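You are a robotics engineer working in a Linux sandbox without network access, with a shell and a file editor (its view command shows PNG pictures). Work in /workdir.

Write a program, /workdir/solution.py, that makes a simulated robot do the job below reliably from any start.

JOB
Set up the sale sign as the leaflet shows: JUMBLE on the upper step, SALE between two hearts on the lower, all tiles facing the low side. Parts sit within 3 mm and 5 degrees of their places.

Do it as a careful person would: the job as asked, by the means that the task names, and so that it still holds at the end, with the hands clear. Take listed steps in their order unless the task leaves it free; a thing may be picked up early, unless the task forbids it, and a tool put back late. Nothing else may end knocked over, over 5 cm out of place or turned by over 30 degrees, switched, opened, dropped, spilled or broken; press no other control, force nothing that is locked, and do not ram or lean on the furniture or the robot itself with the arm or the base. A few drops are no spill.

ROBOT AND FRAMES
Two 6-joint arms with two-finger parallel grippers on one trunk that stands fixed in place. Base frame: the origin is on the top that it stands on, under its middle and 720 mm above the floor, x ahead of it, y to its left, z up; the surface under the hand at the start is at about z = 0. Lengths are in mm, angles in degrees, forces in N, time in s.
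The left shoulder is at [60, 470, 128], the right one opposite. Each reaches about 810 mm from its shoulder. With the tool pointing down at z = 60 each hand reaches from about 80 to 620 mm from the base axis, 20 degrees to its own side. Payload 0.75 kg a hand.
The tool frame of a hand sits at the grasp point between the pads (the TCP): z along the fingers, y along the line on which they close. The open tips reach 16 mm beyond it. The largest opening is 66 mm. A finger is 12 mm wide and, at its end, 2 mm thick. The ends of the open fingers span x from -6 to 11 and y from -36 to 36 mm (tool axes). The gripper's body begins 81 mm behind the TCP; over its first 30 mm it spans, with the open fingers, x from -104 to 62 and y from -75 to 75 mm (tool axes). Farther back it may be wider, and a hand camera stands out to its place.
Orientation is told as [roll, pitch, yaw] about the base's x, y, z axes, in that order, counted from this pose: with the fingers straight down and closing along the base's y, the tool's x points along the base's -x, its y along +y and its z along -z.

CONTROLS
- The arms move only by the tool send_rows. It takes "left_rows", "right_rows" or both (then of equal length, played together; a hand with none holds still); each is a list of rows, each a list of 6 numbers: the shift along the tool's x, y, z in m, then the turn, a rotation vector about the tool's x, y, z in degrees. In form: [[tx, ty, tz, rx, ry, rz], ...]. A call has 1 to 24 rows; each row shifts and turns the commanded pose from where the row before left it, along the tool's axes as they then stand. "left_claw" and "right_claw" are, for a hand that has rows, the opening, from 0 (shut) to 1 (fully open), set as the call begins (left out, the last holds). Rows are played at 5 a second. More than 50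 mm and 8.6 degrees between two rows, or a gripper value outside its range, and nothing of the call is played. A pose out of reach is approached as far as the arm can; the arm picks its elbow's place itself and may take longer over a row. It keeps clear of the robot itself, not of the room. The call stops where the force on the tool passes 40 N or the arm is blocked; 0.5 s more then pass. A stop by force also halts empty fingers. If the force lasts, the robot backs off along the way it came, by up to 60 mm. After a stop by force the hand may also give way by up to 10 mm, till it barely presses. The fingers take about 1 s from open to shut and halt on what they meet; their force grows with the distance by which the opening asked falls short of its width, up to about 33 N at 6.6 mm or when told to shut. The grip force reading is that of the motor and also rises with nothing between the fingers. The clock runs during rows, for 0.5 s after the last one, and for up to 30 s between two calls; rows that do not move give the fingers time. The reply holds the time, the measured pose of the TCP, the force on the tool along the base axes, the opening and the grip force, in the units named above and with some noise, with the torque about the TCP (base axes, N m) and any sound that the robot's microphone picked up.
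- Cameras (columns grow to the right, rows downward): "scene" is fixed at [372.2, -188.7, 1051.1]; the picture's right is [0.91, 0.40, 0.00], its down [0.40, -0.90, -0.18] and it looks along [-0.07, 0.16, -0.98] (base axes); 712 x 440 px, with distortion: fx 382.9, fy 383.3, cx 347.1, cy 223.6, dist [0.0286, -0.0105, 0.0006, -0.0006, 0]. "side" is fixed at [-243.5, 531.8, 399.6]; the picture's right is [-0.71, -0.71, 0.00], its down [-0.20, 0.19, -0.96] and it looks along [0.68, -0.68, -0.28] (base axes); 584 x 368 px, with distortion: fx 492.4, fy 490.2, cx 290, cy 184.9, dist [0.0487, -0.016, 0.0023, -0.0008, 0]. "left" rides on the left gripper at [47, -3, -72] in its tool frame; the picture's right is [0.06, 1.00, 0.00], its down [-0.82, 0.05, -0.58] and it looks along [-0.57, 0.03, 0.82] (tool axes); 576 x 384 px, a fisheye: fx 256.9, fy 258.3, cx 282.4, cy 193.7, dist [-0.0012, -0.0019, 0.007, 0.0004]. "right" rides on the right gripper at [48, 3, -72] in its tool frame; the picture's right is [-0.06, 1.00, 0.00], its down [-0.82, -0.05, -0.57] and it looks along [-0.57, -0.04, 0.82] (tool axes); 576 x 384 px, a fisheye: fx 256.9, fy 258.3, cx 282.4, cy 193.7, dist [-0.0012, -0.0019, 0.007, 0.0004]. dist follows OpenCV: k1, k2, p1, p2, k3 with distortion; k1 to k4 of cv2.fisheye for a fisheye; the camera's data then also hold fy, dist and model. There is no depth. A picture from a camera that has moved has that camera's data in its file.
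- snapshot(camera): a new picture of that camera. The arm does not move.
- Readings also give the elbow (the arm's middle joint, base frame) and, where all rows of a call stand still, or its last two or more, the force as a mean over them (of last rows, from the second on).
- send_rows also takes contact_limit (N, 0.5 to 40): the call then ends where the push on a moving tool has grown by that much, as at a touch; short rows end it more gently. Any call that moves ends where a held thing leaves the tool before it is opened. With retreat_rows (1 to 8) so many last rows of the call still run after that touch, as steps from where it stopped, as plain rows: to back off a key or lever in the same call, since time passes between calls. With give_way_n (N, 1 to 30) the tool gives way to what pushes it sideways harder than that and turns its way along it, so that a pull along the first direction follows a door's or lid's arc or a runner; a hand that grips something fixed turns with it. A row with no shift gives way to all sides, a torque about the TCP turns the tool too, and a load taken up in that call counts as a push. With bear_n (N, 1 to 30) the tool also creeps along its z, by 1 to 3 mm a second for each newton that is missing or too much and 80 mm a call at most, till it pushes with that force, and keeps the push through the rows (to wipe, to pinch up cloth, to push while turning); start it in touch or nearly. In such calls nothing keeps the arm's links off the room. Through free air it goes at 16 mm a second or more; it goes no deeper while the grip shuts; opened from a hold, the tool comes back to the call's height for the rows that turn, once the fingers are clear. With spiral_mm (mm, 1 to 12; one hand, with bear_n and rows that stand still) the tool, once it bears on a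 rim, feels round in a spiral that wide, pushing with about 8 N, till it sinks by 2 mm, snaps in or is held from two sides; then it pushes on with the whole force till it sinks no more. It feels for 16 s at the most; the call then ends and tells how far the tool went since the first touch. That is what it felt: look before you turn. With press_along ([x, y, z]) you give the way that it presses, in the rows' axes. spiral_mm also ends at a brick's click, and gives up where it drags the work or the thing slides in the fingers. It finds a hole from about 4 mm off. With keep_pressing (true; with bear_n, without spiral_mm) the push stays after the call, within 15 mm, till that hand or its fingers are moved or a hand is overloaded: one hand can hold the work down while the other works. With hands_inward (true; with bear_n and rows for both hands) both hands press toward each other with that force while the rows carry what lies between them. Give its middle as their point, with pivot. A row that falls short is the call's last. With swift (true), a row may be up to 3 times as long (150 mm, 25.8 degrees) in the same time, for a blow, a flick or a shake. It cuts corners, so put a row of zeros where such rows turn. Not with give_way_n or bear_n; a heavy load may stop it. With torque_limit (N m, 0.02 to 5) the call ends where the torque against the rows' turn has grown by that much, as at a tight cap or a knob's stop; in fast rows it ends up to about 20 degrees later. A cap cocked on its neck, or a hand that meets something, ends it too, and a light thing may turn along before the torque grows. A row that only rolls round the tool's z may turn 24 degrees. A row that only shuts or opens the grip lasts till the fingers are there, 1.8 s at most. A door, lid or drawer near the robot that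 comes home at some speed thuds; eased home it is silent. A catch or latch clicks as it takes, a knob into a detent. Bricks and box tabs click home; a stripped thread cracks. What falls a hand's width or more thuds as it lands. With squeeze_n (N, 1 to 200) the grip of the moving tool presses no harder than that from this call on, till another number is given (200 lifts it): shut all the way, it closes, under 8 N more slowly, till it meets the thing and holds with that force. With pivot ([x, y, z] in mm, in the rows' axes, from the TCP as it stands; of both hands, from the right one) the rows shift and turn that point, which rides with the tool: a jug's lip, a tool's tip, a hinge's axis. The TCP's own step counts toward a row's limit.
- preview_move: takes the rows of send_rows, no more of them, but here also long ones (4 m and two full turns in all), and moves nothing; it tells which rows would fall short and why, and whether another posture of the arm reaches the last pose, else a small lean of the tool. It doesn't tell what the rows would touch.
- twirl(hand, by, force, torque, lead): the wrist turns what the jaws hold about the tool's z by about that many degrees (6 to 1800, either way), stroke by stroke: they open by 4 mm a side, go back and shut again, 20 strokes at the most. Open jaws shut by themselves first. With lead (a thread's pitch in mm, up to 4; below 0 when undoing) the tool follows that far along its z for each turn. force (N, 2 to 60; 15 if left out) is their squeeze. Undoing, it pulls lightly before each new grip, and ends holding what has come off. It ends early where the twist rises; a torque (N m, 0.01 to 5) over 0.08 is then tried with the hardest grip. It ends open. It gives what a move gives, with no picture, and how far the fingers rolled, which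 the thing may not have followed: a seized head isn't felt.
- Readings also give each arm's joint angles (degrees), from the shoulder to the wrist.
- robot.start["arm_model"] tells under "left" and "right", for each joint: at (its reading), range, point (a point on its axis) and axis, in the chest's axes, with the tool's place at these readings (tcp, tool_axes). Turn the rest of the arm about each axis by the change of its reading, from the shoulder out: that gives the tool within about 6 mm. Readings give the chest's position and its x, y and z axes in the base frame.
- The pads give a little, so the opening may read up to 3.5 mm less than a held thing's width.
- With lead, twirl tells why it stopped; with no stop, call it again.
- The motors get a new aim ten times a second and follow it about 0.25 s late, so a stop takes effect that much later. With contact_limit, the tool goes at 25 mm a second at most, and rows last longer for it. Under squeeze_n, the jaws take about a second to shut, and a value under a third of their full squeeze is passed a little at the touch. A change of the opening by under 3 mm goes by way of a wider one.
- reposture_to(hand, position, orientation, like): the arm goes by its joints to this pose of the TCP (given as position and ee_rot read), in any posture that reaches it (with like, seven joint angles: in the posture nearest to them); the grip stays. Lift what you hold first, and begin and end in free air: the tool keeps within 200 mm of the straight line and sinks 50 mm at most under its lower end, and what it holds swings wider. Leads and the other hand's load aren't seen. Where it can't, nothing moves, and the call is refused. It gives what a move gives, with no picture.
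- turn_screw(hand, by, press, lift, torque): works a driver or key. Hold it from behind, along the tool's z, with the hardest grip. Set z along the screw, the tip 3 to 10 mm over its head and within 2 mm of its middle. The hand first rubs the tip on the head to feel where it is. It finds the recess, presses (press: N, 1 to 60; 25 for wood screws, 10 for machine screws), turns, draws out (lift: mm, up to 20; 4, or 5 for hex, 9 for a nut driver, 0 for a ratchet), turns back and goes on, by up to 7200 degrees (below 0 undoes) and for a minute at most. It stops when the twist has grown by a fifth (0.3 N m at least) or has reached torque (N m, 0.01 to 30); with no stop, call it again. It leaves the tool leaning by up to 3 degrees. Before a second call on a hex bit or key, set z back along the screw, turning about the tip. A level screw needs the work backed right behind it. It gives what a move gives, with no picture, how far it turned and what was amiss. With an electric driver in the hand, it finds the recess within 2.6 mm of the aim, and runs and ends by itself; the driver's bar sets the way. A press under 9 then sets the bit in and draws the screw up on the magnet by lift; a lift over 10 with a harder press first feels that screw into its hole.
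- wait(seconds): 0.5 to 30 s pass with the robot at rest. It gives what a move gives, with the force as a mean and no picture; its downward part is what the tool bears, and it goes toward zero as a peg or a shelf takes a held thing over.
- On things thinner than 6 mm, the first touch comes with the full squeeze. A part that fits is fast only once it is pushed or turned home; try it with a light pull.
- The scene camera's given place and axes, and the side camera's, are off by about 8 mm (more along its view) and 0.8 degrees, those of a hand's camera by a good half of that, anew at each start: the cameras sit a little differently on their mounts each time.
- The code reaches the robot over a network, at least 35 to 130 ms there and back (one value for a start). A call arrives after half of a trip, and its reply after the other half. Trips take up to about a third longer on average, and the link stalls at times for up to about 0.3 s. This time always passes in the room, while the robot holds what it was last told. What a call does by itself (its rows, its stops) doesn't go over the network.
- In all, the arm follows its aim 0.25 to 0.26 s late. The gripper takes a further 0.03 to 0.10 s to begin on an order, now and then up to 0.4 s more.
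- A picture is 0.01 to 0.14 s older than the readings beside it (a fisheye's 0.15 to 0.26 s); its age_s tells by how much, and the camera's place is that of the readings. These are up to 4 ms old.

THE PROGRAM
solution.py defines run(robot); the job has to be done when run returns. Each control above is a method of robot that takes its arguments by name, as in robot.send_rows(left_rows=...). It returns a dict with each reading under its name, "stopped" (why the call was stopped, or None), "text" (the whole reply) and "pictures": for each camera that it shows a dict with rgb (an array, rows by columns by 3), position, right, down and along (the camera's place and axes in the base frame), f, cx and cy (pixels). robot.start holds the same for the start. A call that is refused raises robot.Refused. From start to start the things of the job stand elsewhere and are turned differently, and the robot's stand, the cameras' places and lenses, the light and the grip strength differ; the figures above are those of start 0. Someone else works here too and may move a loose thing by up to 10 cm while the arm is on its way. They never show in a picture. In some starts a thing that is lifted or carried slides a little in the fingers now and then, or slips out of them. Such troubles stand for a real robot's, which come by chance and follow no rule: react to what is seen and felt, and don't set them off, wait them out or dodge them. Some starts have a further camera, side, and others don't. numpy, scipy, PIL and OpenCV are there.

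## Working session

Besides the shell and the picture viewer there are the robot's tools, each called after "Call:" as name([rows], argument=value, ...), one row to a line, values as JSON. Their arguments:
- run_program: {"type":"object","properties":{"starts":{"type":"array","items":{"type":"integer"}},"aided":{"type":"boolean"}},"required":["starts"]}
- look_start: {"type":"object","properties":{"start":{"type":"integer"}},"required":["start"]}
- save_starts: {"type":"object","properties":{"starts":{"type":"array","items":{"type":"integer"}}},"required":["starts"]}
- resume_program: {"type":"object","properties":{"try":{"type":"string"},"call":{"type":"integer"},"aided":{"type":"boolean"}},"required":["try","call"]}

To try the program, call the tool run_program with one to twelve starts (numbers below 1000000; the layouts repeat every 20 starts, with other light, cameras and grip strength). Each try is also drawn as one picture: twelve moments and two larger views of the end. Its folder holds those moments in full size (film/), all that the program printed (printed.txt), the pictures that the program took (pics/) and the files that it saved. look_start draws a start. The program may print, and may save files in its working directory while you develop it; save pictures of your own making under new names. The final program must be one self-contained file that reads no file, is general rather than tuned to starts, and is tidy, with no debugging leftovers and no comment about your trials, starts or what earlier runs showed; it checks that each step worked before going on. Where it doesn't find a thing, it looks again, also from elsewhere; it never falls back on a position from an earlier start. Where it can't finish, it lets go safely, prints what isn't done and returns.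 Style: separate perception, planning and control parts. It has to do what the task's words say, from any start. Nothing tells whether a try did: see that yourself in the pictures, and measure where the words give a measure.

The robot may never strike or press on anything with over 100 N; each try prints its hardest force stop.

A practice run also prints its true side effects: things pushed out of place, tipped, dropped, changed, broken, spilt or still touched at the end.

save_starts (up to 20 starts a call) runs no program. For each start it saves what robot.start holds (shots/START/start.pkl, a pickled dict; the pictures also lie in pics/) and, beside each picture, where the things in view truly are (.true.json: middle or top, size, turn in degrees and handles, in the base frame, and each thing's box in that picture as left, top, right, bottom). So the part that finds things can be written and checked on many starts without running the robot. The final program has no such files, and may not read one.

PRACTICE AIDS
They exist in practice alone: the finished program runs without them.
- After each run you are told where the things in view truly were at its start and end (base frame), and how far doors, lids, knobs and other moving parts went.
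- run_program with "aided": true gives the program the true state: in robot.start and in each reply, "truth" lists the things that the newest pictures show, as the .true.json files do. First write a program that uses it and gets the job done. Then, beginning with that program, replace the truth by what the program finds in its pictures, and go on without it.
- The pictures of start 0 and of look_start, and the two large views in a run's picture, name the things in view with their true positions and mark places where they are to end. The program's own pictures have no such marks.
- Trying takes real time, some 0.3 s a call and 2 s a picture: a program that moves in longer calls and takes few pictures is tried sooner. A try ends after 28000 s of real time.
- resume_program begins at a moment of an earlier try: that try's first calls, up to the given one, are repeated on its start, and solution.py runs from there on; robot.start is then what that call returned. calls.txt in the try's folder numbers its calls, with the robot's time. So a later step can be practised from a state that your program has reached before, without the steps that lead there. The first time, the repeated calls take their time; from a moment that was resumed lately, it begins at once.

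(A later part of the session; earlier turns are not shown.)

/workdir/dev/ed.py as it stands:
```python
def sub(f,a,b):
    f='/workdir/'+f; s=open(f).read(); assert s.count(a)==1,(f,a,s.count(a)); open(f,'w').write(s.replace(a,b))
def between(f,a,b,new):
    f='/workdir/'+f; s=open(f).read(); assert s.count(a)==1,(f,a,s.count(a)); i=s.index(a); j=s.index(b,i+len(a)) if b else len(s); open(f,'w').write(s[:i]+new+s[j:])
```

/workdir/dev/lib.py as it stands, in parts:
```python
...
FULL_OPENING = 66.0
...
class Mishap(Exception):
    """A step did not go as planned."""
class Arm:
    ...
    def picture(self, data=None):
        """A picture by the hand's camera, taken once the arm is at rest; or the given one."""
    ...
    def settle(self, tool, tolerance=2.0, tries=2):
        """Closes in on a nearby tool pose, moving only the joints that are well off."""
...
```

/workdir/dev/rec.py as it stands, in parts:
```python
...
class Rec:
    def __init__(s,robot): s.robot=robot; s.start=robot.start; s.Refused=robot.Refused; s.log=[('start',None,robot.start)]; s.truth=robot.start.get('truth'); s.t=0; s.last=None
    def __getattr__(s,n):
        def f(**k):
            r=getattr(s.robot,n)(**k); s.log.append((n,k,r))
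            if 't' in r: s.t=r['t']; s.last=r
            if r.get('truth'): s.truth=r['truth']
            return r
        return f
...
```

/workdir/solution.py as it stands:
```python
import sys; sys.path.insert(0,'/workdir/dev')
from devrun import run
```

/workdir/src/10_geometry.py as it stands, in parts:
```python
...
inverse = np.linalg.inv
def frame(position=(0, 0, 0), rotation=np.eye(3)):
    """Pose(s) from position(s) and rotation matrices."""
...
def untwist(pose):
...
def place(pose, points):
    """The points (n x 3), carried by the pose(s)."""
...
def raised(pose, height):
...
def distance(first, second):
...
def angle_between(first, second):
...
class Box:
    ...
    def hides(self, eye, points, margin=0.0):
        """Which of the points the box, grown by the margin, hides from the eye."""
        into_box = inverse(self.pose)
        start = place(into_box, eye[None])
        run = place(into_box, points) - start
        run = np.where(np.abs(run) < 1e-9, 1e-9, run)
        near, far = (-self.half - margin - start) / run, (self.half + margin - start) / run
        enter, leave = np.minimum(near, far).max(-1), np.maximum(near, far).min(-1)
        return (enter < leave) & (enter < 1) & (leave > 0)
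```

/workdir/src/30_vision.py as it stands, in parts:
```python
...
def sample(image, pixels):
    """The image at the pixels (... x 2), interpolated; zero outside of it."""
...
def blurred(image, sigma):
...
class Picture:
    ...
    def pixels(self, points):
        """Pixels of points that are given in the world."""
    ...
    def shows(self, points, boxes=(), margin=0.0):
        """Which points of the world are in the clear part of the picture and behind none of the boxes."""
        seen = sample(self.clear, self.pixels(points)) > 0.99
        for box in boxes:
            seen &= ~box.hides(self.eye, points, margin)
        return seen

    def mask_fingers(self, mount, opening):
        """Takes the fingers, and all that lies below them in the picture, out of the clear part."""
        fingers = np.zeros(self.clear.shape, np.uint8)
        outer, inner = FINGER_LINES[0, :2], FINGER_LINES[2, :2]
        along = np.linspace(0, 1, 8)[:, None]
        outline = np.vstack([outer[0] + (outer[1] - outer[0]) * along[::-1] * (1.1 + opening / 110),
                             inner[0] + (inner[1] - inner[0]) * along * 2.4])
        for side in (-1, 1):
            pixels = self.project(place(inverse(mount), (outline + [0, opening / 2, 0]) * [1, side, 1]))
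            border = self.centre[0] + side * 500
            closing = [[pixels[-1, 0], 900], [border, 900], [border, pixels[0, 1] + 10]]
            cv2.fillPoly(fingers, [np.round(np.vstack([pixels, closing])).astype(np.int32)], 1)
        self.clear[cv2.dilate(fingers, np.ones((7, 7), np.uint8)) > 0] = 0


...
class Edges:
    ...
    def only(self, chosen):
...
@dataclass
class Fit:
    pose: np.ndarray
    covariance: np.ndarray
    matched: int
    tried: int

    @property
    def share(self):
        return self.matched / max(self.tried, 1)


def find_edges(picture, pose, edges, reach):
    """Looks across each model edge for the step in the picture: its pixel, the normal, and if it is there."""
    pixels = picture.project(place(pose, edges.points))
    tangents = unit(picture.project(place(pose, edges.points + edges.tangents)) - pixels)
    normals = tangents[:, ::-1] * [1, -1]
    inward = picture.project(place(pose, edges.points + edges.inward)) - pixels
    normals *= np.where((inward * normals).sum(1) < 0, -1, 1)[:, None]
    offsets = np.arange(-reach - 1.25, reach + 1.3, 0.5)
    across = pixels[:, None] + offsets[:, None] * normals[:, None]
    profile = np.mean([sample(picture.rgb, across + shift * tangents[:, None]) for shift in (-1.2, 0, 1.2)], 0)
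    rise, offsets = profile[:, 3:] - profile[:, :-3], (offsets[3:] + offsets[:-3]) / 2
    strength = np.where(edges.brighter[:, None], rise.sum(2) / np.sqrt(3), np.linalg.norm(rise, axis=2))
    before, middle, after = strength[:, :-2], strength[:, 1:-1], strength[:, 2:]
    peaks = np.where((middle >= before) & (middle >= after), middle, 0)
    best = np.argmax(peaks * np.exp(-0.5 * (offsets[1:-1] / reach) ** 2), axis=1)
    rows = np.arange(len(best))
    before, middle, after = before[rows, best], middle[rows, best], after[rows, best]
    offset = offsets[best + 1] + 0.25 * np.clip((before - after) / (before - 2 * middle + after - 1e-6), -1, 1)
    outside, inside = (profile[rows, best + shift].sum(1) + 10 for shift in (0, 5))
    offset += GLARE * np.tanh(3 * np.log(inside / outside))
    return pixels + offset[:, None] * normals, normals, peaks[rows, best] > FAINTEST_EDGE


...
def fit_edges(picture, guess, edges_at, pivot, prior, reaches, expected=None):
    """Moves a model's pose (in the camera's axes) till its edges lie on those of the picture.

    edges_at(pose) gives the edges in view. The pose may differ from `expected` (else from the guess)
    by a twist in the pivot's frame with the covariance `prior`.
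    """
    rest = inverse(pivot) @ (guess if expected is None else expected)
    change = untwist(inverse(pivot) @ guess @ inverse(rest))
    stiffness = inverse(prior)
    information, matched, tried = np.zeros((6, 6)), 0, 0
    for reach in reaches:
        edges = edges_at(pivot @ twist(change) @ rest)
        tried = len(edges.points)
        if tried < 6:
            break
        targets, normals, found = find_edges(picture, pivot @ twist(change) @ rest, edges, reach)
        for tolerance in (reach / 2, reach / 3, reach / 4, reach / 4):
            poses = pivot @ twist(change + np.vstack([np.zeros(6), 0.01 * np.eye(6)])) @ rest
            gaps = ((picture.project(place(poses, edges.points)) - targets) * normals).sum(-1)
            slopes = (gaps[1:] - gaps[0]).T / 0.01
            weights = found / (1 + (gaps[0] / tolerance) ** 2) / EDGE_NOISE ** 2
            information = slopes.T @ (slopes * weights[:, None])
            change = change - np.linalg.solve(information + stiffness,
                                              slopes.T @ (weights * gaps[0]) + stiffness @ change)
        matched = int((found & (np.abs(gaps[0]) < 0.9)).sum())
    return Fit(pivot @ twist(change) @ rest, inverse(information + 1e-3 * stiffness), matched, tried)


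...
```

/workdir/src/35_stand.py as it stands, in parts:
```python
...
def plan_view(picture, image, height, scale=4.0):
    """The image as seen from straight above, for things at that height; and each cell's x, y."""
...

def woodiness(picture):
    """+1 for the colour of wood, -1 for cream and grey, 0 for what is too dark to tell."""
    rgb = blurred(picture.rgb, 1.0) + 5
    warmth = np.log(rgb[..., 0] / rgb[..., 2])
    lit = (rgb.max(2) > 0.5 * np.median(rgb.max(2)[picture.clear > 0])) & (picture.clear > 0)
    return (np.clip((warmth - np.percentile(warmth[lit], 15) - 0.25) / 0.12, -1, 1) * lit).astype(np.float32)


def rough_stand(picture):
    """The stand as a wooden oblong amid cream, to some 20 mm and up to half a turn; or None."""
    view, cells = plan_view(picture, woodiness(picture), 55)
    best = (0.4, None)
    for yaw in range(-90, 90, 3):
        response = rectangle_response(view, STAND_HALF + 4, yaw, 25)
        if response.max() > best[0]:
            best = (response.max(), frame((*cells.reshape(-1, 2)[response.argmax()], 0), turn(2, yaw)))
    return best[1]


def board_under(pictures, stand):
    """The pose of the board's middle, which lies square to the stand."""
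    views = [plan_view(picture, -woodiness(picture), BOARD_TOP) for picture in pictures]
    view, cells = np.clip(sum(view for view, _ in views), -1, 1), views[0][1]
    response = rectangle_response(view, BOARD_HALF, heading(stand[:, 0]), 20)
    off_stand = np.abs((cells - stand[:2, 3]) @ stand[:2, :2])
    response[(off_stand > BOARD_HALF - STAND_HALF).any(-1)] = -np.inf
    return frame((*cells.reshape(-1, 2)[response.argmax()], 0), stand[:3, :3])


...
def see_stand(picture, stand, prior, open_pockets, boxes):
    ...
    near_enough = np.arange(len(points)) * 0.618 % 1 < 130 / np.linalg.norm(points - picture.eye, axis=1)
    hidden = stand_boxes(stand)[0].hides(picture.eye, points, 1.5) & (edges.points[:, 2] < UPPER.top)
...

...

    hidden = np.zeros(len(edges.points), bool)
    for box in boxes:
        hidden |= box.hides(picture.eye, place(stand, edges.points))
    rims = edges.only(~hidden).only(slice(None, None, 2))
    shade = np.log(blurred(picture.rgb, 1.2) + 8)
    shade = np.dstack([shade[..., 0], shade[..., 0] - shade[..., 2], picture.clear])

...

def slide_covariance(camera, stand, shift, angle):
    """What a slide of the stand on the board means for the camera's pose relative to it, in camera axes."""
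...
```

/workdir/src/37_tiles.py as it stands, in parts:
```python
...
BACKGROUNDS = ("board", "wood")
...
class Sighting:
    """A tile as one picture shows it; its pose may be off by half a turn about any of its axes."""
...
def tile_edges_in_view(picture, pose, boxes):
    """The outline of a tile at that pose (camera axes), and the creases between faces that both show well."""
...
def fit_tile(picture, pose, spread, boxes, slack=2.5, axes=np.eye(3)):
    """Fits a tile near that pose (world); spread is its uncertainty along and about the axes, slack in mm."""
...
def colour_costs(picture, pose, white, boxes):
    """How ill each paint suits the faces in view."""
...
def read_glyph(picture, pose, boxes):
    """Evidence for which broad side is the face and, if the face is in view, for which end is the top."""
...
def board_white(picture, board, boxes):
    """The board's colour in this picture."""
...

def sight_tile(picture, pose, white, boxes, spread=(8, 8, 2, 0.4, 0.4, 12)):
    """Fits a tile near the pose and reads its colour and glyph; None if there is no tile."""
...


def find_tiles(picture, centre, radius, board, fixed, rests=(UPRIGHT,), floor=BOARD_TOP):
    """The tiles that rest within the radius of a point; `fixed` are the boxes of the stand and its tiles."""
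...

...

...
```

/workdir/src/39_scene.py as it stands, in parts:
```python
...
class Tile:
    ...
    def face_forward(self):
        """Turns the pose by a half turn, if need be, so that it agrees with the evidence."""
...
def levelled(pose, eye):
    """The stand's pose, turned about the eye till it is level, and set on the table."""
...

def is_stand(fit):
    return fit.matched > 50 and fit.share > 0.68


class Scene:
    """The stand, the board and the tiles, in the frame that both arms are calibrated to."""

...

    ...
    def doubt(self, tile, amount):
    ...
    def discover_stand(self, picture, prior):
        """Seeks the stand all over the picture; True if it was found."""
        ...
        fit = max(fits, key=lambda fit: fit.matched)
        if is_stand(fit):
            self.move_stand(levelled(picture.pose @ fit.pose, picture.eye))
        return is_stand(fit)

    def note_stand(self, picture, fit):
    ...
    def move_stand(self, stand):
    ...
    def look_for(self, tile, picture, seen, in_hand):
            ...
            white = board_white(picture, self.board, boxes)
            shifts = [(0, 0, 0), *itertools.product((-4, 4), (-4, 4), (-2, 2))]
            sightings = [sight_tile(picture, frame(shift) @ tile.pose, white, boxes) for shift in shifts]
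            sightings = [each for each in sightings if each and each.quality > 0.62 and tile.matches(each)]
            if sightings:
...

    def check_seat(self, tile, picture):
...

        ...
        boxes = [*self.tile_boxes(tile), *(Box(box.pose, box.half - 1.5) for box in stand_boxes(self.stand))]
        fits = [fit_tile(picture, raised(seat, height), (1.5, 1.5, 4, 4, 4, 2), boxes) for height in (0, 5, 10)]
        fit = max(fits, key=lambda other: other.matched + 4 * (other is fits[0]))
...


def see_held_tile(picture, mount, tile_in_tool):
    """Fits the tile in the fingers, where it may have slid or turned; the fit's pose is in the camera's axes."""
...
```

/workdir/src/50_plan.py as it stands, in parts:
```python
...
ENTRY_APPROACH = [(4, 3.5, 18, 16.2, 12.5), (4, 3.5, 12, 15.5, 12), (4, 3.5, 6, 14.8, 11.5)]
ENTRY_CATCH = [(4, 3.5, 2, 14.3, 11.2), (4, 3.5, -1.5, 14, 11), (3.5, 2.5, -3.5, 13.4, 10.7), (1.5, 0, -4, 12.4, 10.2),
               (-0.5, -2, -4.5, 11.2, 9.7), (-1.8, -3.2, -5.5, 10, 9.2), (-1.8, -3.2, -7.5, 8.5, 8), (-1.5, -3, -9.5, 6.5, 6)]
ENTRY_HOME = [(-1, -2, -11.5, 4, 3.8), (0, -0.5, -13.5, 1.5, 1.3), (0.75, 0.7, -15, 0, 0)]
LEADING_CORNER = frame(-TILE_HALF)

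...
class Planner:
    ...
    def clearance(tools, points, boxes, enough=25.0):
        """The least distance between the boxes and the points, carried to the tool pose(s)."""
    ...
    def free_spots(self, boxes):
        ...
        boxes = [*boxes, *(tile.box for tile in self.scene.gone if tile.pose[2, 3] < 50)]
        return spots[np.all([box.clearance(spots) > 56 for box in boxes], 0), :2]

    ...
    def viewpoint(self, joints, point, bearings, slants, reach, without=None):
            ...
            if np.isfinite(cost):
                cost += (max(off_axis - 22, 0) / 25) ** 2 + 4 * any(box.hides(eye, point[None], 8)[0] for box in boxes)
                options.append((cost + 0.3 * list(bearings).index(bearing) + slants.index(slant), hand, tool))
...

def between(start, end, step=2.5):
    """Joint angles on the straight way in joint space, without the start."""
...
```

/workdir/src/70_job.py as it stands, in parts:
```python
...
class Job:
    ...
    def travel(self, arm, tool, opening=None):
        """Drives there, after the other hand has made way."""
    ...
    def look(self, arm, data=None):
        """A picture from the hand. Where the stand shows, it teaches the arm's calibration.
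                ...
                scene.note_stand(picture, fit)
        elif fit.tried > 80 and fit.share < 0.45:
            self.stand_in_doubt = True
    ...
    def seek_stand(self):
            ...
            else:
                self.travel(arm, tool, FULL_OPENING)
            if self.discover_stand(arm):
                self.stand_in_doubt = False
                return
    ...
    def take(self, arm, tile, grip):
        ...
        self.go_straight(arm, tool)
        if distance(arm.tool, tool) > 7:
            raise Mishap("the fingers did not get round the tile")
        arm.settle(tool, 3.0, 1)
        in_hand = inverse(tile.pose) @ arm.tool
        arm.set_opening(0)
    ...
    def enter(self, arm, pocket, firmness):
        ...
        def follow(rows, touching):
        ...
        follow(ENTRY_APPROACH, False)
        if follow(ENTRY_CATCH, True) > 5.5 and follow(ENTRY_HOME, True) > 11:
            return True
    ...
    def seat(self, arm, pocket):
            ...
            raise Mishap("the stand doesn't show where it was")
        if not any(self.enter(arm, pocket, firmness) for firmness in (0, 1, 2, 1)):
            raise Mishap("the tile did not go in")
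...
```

View /workdir/m1.png

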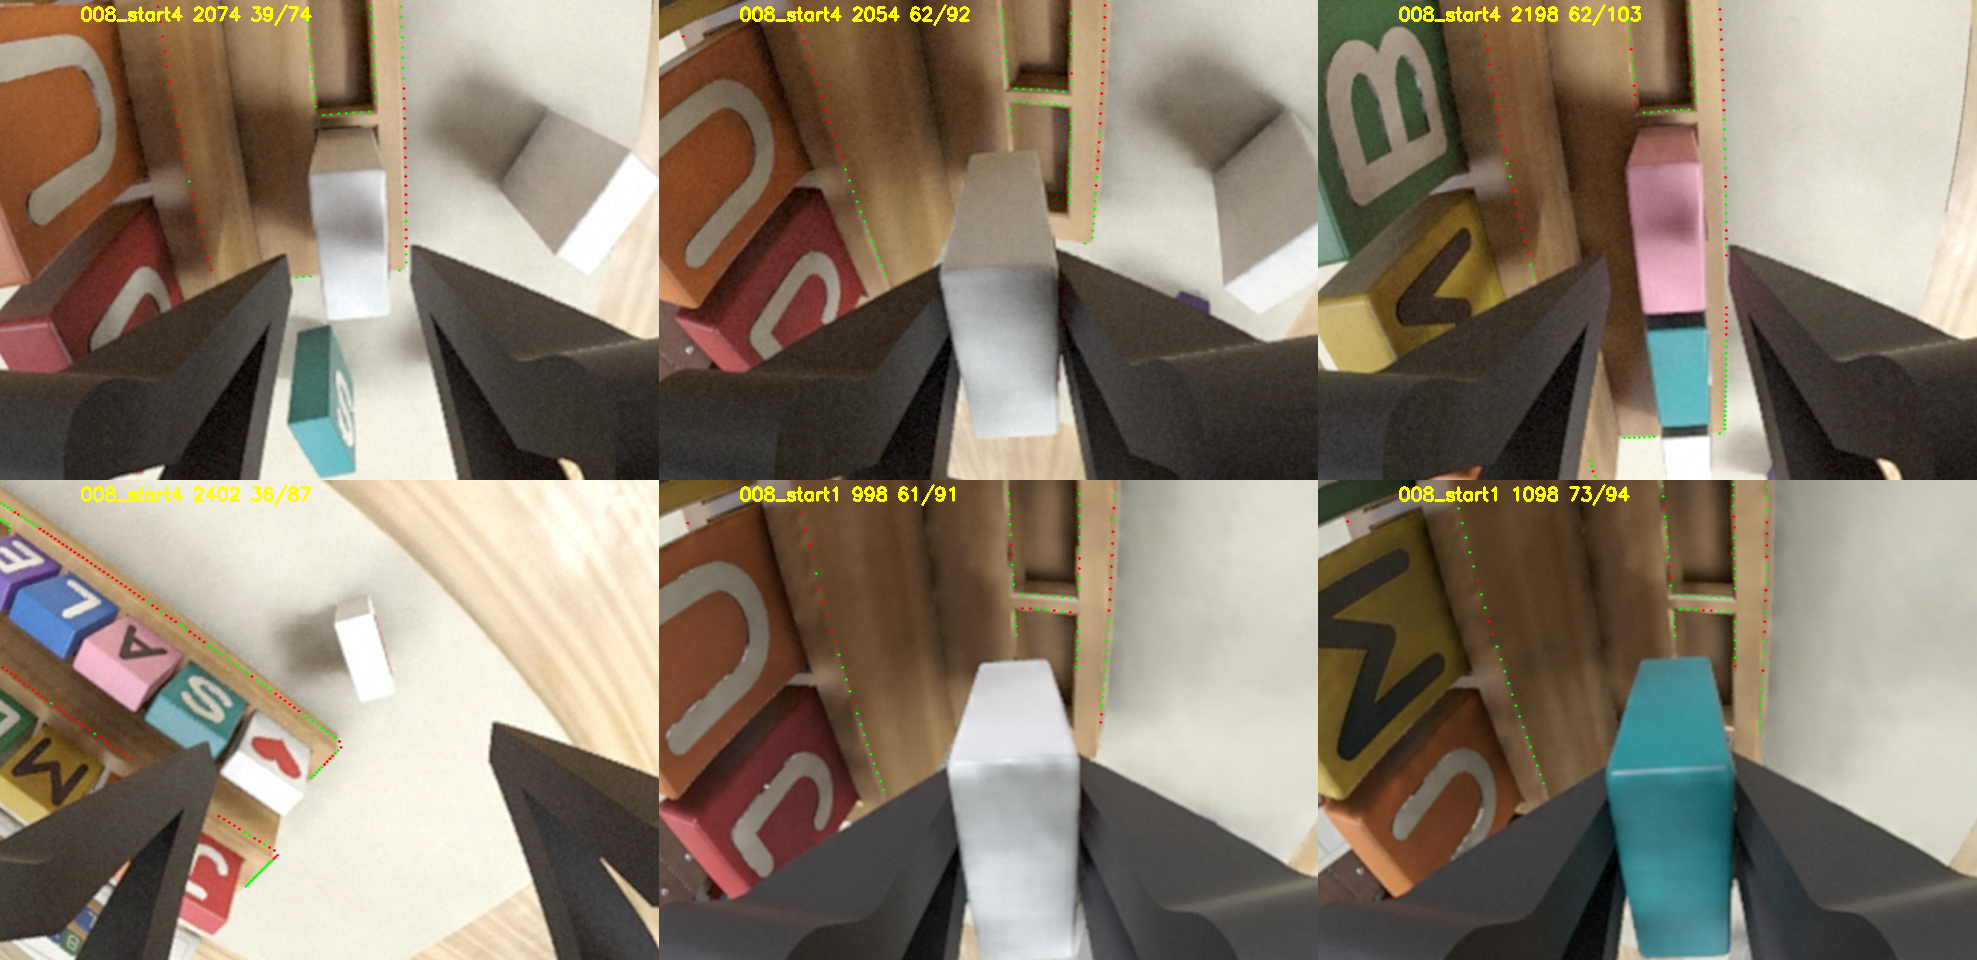

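```bash
cd /workdir
PYTHONPATH=dev python - <<'EOF'
from ed import *
f='src/30_vision.py'
between(f,'class Fit:','def find_edges','''class Fit:
    pose: np.ndarray
    covariance: np.ndarray
    edges: Edges        # those in view
    hits: np.ndarray    # which of them lie on an edge of the picture

    @property
    def matched(self):
        return int(self.hits.sum())

    @property
    def tried(self):
        return len(self.hits)

    @property
    def share(self):
        return self.matched / max(self.tried, 1)


''')
sub(f,'''    information, matched, tried = np.zeros((6, 6)), 0, 0
''','''    information = np.zeros((6, 6))
''')
sub(f,'''        tried = len(edges.points)
        if tried < 6:
''','''        hits = np.zeros(len(edges.points), bool)
        if len(hits) < 6:
''')
sub(f,'        matched = int((found & (np.abs(gaps[0]) < 0.9)).sum())\n','        hits = found & (np.abs(gaps[0]) < 0.9)\n')
sub(f,'1e-3 * stiffness), matched, tried)','1e-3 * stiffness), edges, hits)')

f='src/35_stand.py'
between(f,'def woodiness','def rough_stand','''def colourfulness(picture):
    """+1 for wood and paint, -1 for the board's cream and for grey, 0 for what is too dark to tell."""
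    rgb = blurred(picture.rgb, 1.0) + 5
    warmth, greenness = np.log(rgb[..., 0] / rgb[..., 2]), np.log(rgb[..., 1] ** 2 / rgb[..., 0] / rgb[..., 2])
    lit = (rgb.max(2) > 0.5 * np.median(rgb.max(2)[picture.clear > 0])) & (picture.clear > 0)
    chroma = np.hypot(warmth - np.percentile(warmth[lit], 15), greenness - np.median(greenness[lit]))
    return (np.clip((chroma - 0.25) / 0.12, -1, 1) * lit).astype(np.float32)


''')
sub(f,'plan_view(picture, woodiness(picture), 55)','plan_view(picture, colourfulness(picture), 55)')
sub(f,'-woodiness(picture)','-colourfulness(picture)')
sub(f,'''    hidden = np.zeros(len(edges.points), bool)
    for box in boxes:
        hidden |= box.hides(picture.eye, place(stand, edges.points))
    rims = edges.only(~hidden).only(slice(None, None, 2))
''','''    rims = edges.only(~hidden_by(boxes, picture.eye, place(stand, edges.points))).only(slice(None, None, 2))
''')
sub('src/10_geometry.py','''        return (enter < leave) & (enter < 1) & (leave > 0)
''','''        return (enter < leave) & (enter < 1) & (leave > 0)


def hidden_by(boxes, eye, points, margin=0.0):
    return np.any([np.zeros(len(points), bool), *(box.hides(eye, points, margin) for box in boxes)], 0)
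''')
between('src/30_vision.py','        seen = sample(self.clear, self.pixels(points)) > 0.99','    def mask_fingers','''        return (sample(self.clear, self.pixels(points)) > 0.99) & ~hidden_by(boxes, self.eye, points, margin)

''')
sub('src/50_plan.py','4 * any(box.hides(eye, point[None], 8)[0] for box in boxes)','4 * hidden_by(boxes, eye, point[None], 8)[0]')
sub(f,'def slide_covariance','''def crosswise_hits(fit):
    """The hits among the edges that run across the stand: only these tell its place lengthwise."""
    return fit.hits[np.abs(fit.edges.tangents[:, 0]) > 0.5]


def is_stand(fit, share=0.55):
    crosswise = crosswise_hits(fit)
    return fit.matched > 40 and fit.share > share and (len(crosswise) < 6 or crosswise.mean() > 0.5)


def is_no_stand(fit):
    """Whether the stand should show well and plainly isn't there."""
    crosswise = crosswise_hits(fit)
    return fit.tried > 60 and (fit.share < 0.33 or (len(crosswise) > 14 and crosswise.mean() < 0.25))


def slide_covariance''')

f='src/37_tiles.py'
between(f,'def sight_tile','def find_tiles','''def sight_tile(picture, pose, white, boxes, colour=None):
    """Fits a tile near the pose and reads its colour and glyph; None if there is no tile.

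    A tile whose colour is known may look duller than a new one has to, as in the hand's shadow.
    """
    fit = fit_tile(picture, pose, (8, 8, 2, 0.4, 0.4, 12), boxes)
    whole = len(tile_edges_in_view(picture, inverse(picture.pose) @ fit.pose, ()).points)
    if fit.tried < 30 or fit.tried < 0.6 * whole or fit.share < 0.55:
        return None
    costs = colour_costs(picture, fit.pose, white, boxes)
    if costs is None:
        return None
    paints = {name: cost for name, cost in costs.items() if name not in BACKGROUNDS}
    misfit, background = min(paints.values()), min(costs[name] for name in BACKGROUNDS)
    if colour:
        if paints[colour] > min(misfit, background) + (1.5 if fit.share > 0.7 else 0.6):
            return None
    elif misfit > 2.8 or misfit > background + (-0.8 if misfit > 1.8 else 0.6 if fit.share > 0.8 else 0.1):
        return None
    daylight = np.clip((distance(fit.pose, picture.pose) - 130) / 80, 0.1, 1)
    paints = {name: cost * daylight for name, cost in paints.items()}
    precision = 1 / np.trace(fit.covariance[:2, :2])
    return Sighting(fit.pose, fit.share * min(1.0, fit.tried / 50), precision, paints, *read_glyph(picture, fit.pose, boxes))


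''')
f='src/39_scene.py'
between(f,'def is_stand(fit)','class Scene','')
sub(f,'''        if is_stand(fit):
            self.move_stand(levelled(picture.pose @ fit.pose, picture.eye))
        return is_stand(fit)
''','''        if not is_stand(fit, 0.68):
            return False
        self.move_stand(levelled(picture.pose @ fit.pose, picture.eye))
        return True
''')
sub(f,'''            shifts = [(0, 0, 0), *itertools.product((-4, 4), (-4, 4), (-2, 2))]
            sightings = [sight_tile(picture, frame(shift) @ tile.pose, white, boxes) for shift in shifts]
''','''            shifts = [(0, 0, -3), (0, 0, 3), *itertools.product((-8, -4, 0, 4, 8), (-6, 0, 6), [0])]
            sightings = [sight_tile(picture, tile.pose @ frame(shift), white, boxes, tile.colour) for shift in shifts]
''')
between(f,'        fits = [fit_tile(picture, raised(seat, height)','def see_held_tile','''        fit = fit_tile(picture, seat, (1.5, 1.5, 3, 3, 3, 2), boxes)
        self.last_fit = (fit, untwist(inverse(seat) @ fit.pose), None, None)
        if fit.tried < 30:
            return None
        if fit.share < 0.6:
            fits = [fit_tile(picture, raised(seat, height), (2, 2, 3, 6, 6, 3), boxes) for height in (5, 10, 14)]
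            fit = max(fits, key=lambda other: other.share)
        if fit.share < 0.6 or (fit.share < 0.75 and distance(fit.pose, seat) > 4):
            costs = colour_costs(picture, seat, board_white(picture, self.board, boxes), boxes)
            if costs is None or costs[tile.colour] < min(costs.values()) + 1:
                return None
            tile.pocket = None
            self.doubt(tile, 2)
            return False
        face, top = read_glyph(picture, fit.pose, boxes)
        self.last_fit = (fit, untwist(inverse(seat) @ fit.pose), face, top)
        if distance(fit.pose, seat) < 4 and angle_between(fit.pose, seat) < 7 and min(face, top) > -0.7:
            return True
        tile.pocket, tile.pose, tile.precision = None, fit.pose, 0.0
        tile.face, tile.top = (evidence if evidence < -0.7 else 2.0 for evidence in (face, top))
        tile.face_forward()
        return False


''')
f='src/50_plan.py'
between(f,'ENTRY_CATCH =','LEADING_CORNER =','''ENTRY_CATCH = [(4, 3.5, 2, 14.3, 11.2), (4, 3.5, -1.5, 14, 11), (3.5, 2.5, -3.5, 13.4, 10.6), (1.5, 0.5, -4.5, 12.4, 10),
               (-0.3, -1.2, -5.5, 11, 9), (-1.2, -2, -7, 9.5, 7.5)]
ENTRY_HOME = [(-1.2, -2, -9, 7.5, 5.8), (-0.9, -1.4, -11, 5.2, 4), (-0.3, -0.6, -13, 3, 2.2), (0.4, 0.3, -14.5, 1, 0.8),
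              (0.75, 0.7, -15.5, 0, 0)]
''')
sub(f,'box.clearance(spots) > 56','box.clearance(spots) > 46')
sub(f,'def between(start, end, step=2.5)','def between(start, end, step=3.5)')
f='src/70_job.py'
sub(f,'follow(ENTRY_CATCH, True) > 5.5 and','follow(ENTRY_CATCH, True) > 0.8 and')
sub(f,'(0, 1, 2, 1))','(0, 0, 1, 1.5))')
sub(f,'elif fit.tried > 80 and fit.share < 0.45:','elif is_no_stand(fit):')
sub(f,'''        if distance(arm.tool, tool) > 7:
            raise Mishap("the fingers did not get round the tile")
        arm.settle(tool, 3.0, 1)
''','''        if distance(arm.tool, tool) < 14:
            arm.settle(tool, 3.0)
        if distance(arm.tool, tool) > 8:
            raise Mishap("the fingers did not get round the tile")
''')
sub(f,'''                self.travel(arm, tool, FULL_OPENING)
            if self.discover_stand(arm):
''','''                self.travel(arm, tool, FULL_OPENING)
            if (self.surveyed and self.look(arm).stand is not None) or self.discover_stand(arm):
''')
f='dev/rec.py'
sub(f,"            if 't' in r: s.t=r['t']; s.last=r\n","            if 't' in r: s.t=r['t']; s.last=r\n            if s.t>s.limit: raise TimeoutError('dev time limit')\n")
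sub(f,"s.t=0; s.last=None","s.t=0; s.last=None; s.limit=1150")
EOF
./build.sh; cd dev; cat t_start.py; cat t_bear.py | head -30
```

```text
from tools import *
ims=[]; out=[]
for s in range(20):
    st=start(s); T=truth(s); S=true_stand(T); p=Picture(st['pictures']['scene']); t0=time.time(); r=rough_stand(p)
    b=board_under(p,r) if r is not None else None
    line=f"{s} rough {None if r is None else untwist(inverse(S)@r)[[0,1,5]]} board {None if r is None else untwist(inverse(r)@b)[[0,1]]} {time.time()-t0:.1f}s"
    for h in('right','left'):
        p=Picture(st['pictures'][h]); k=Kinematics(st,h); M=inverse(tool_reading(st,h))@p.pose; c=Calibration(k,M); q=k.joints(tool_reading(st,h))
        t0=time.time(); m=see_mount(p,M,st[h+'_width'])
        if m is None: line+=' NO MOUNT'; continue
        c.learn_mount(*m); p.mask_fingers(c.mount,st[h+'_width']); p.pose=c.camera(q)
        f=see_stand(p,S,c.camera_covariance(q),POCKETS,[]); W=S@inverse(f.pose)
        line+=f" | {h[0]} {f.matched}/{f.tried} {untwist(inverse(p.pose)@W).round(0)} {time.time()-t0:.1f}s"; p.pose=W
        out.append((s,h,p,f.matched,f.share))
        if s in(2,8,13) :
            im=canvas(p); dots(im,p.pixels(place(S,stand_edges(POCKETS).points))); ims.append(im)
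    print(line)
sheet(ims,3); pickle.dump([(s,h,p.pose,p.clear>0,m,sh) for s,h,p,m,sh in out],open('/workdir/dev/startposes.pkl','wb'))
from tools import *
class R: pass
for s in range(20):
    r=R(); r.start=start(s); S=true_stand(truth(s)); t0=time.time(); j=Job(r)
    line=f'{s}'
    for arm in j.arms.values():
        j.find_mount(arm); p=arm.picture(r.start['pictures'][arm.hand]); ro=rough_stand(p)
        line+=f" | {arm.hand} {None if ro is None else untwist(inverse(S)@ro)[[0,1,5]].round()}"
    try:
        j.get_bearings()
        line+=f" stand {untwist(inverse(S)@j.scene.stand)[[0,1,5]].round(1)} board {untwist(inverse(j.scene.stand)@j.scene.board)[:2].round()} {[len(a.calibration.sightings) for a in j.arms.values()]} {time.time()-t0:.1f}s"
    except Exception as e: line+=' FAIL '+repr(e)
    print(line)
```

```bash
cd /workdir && ls && wc -l src/*.py && cat build.sh
```

```text
build.sh
dev
m1.png
m2.png
pics
runs
shots
solution.py
src
start0
   16 src/00_head.py
   87 src/10_geometry.py
  227 src/20_model.py
  228 src/30_vision.py
  123 src/35_stand.py
  255 src/37_tiles.py
  247 src/39_scene.py
  279 src/50_plan.py
  101 src/60_control.py
  385 src/70_job.py
 1948 total
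#!/bin/bash
# builds lib.py (all parts); "final" also writes solution.py
cd /workdir; cat src/*.py > dev/lib.py
if [ "$1" = final ]; then cp dev/lib.py solution.py; fi
```

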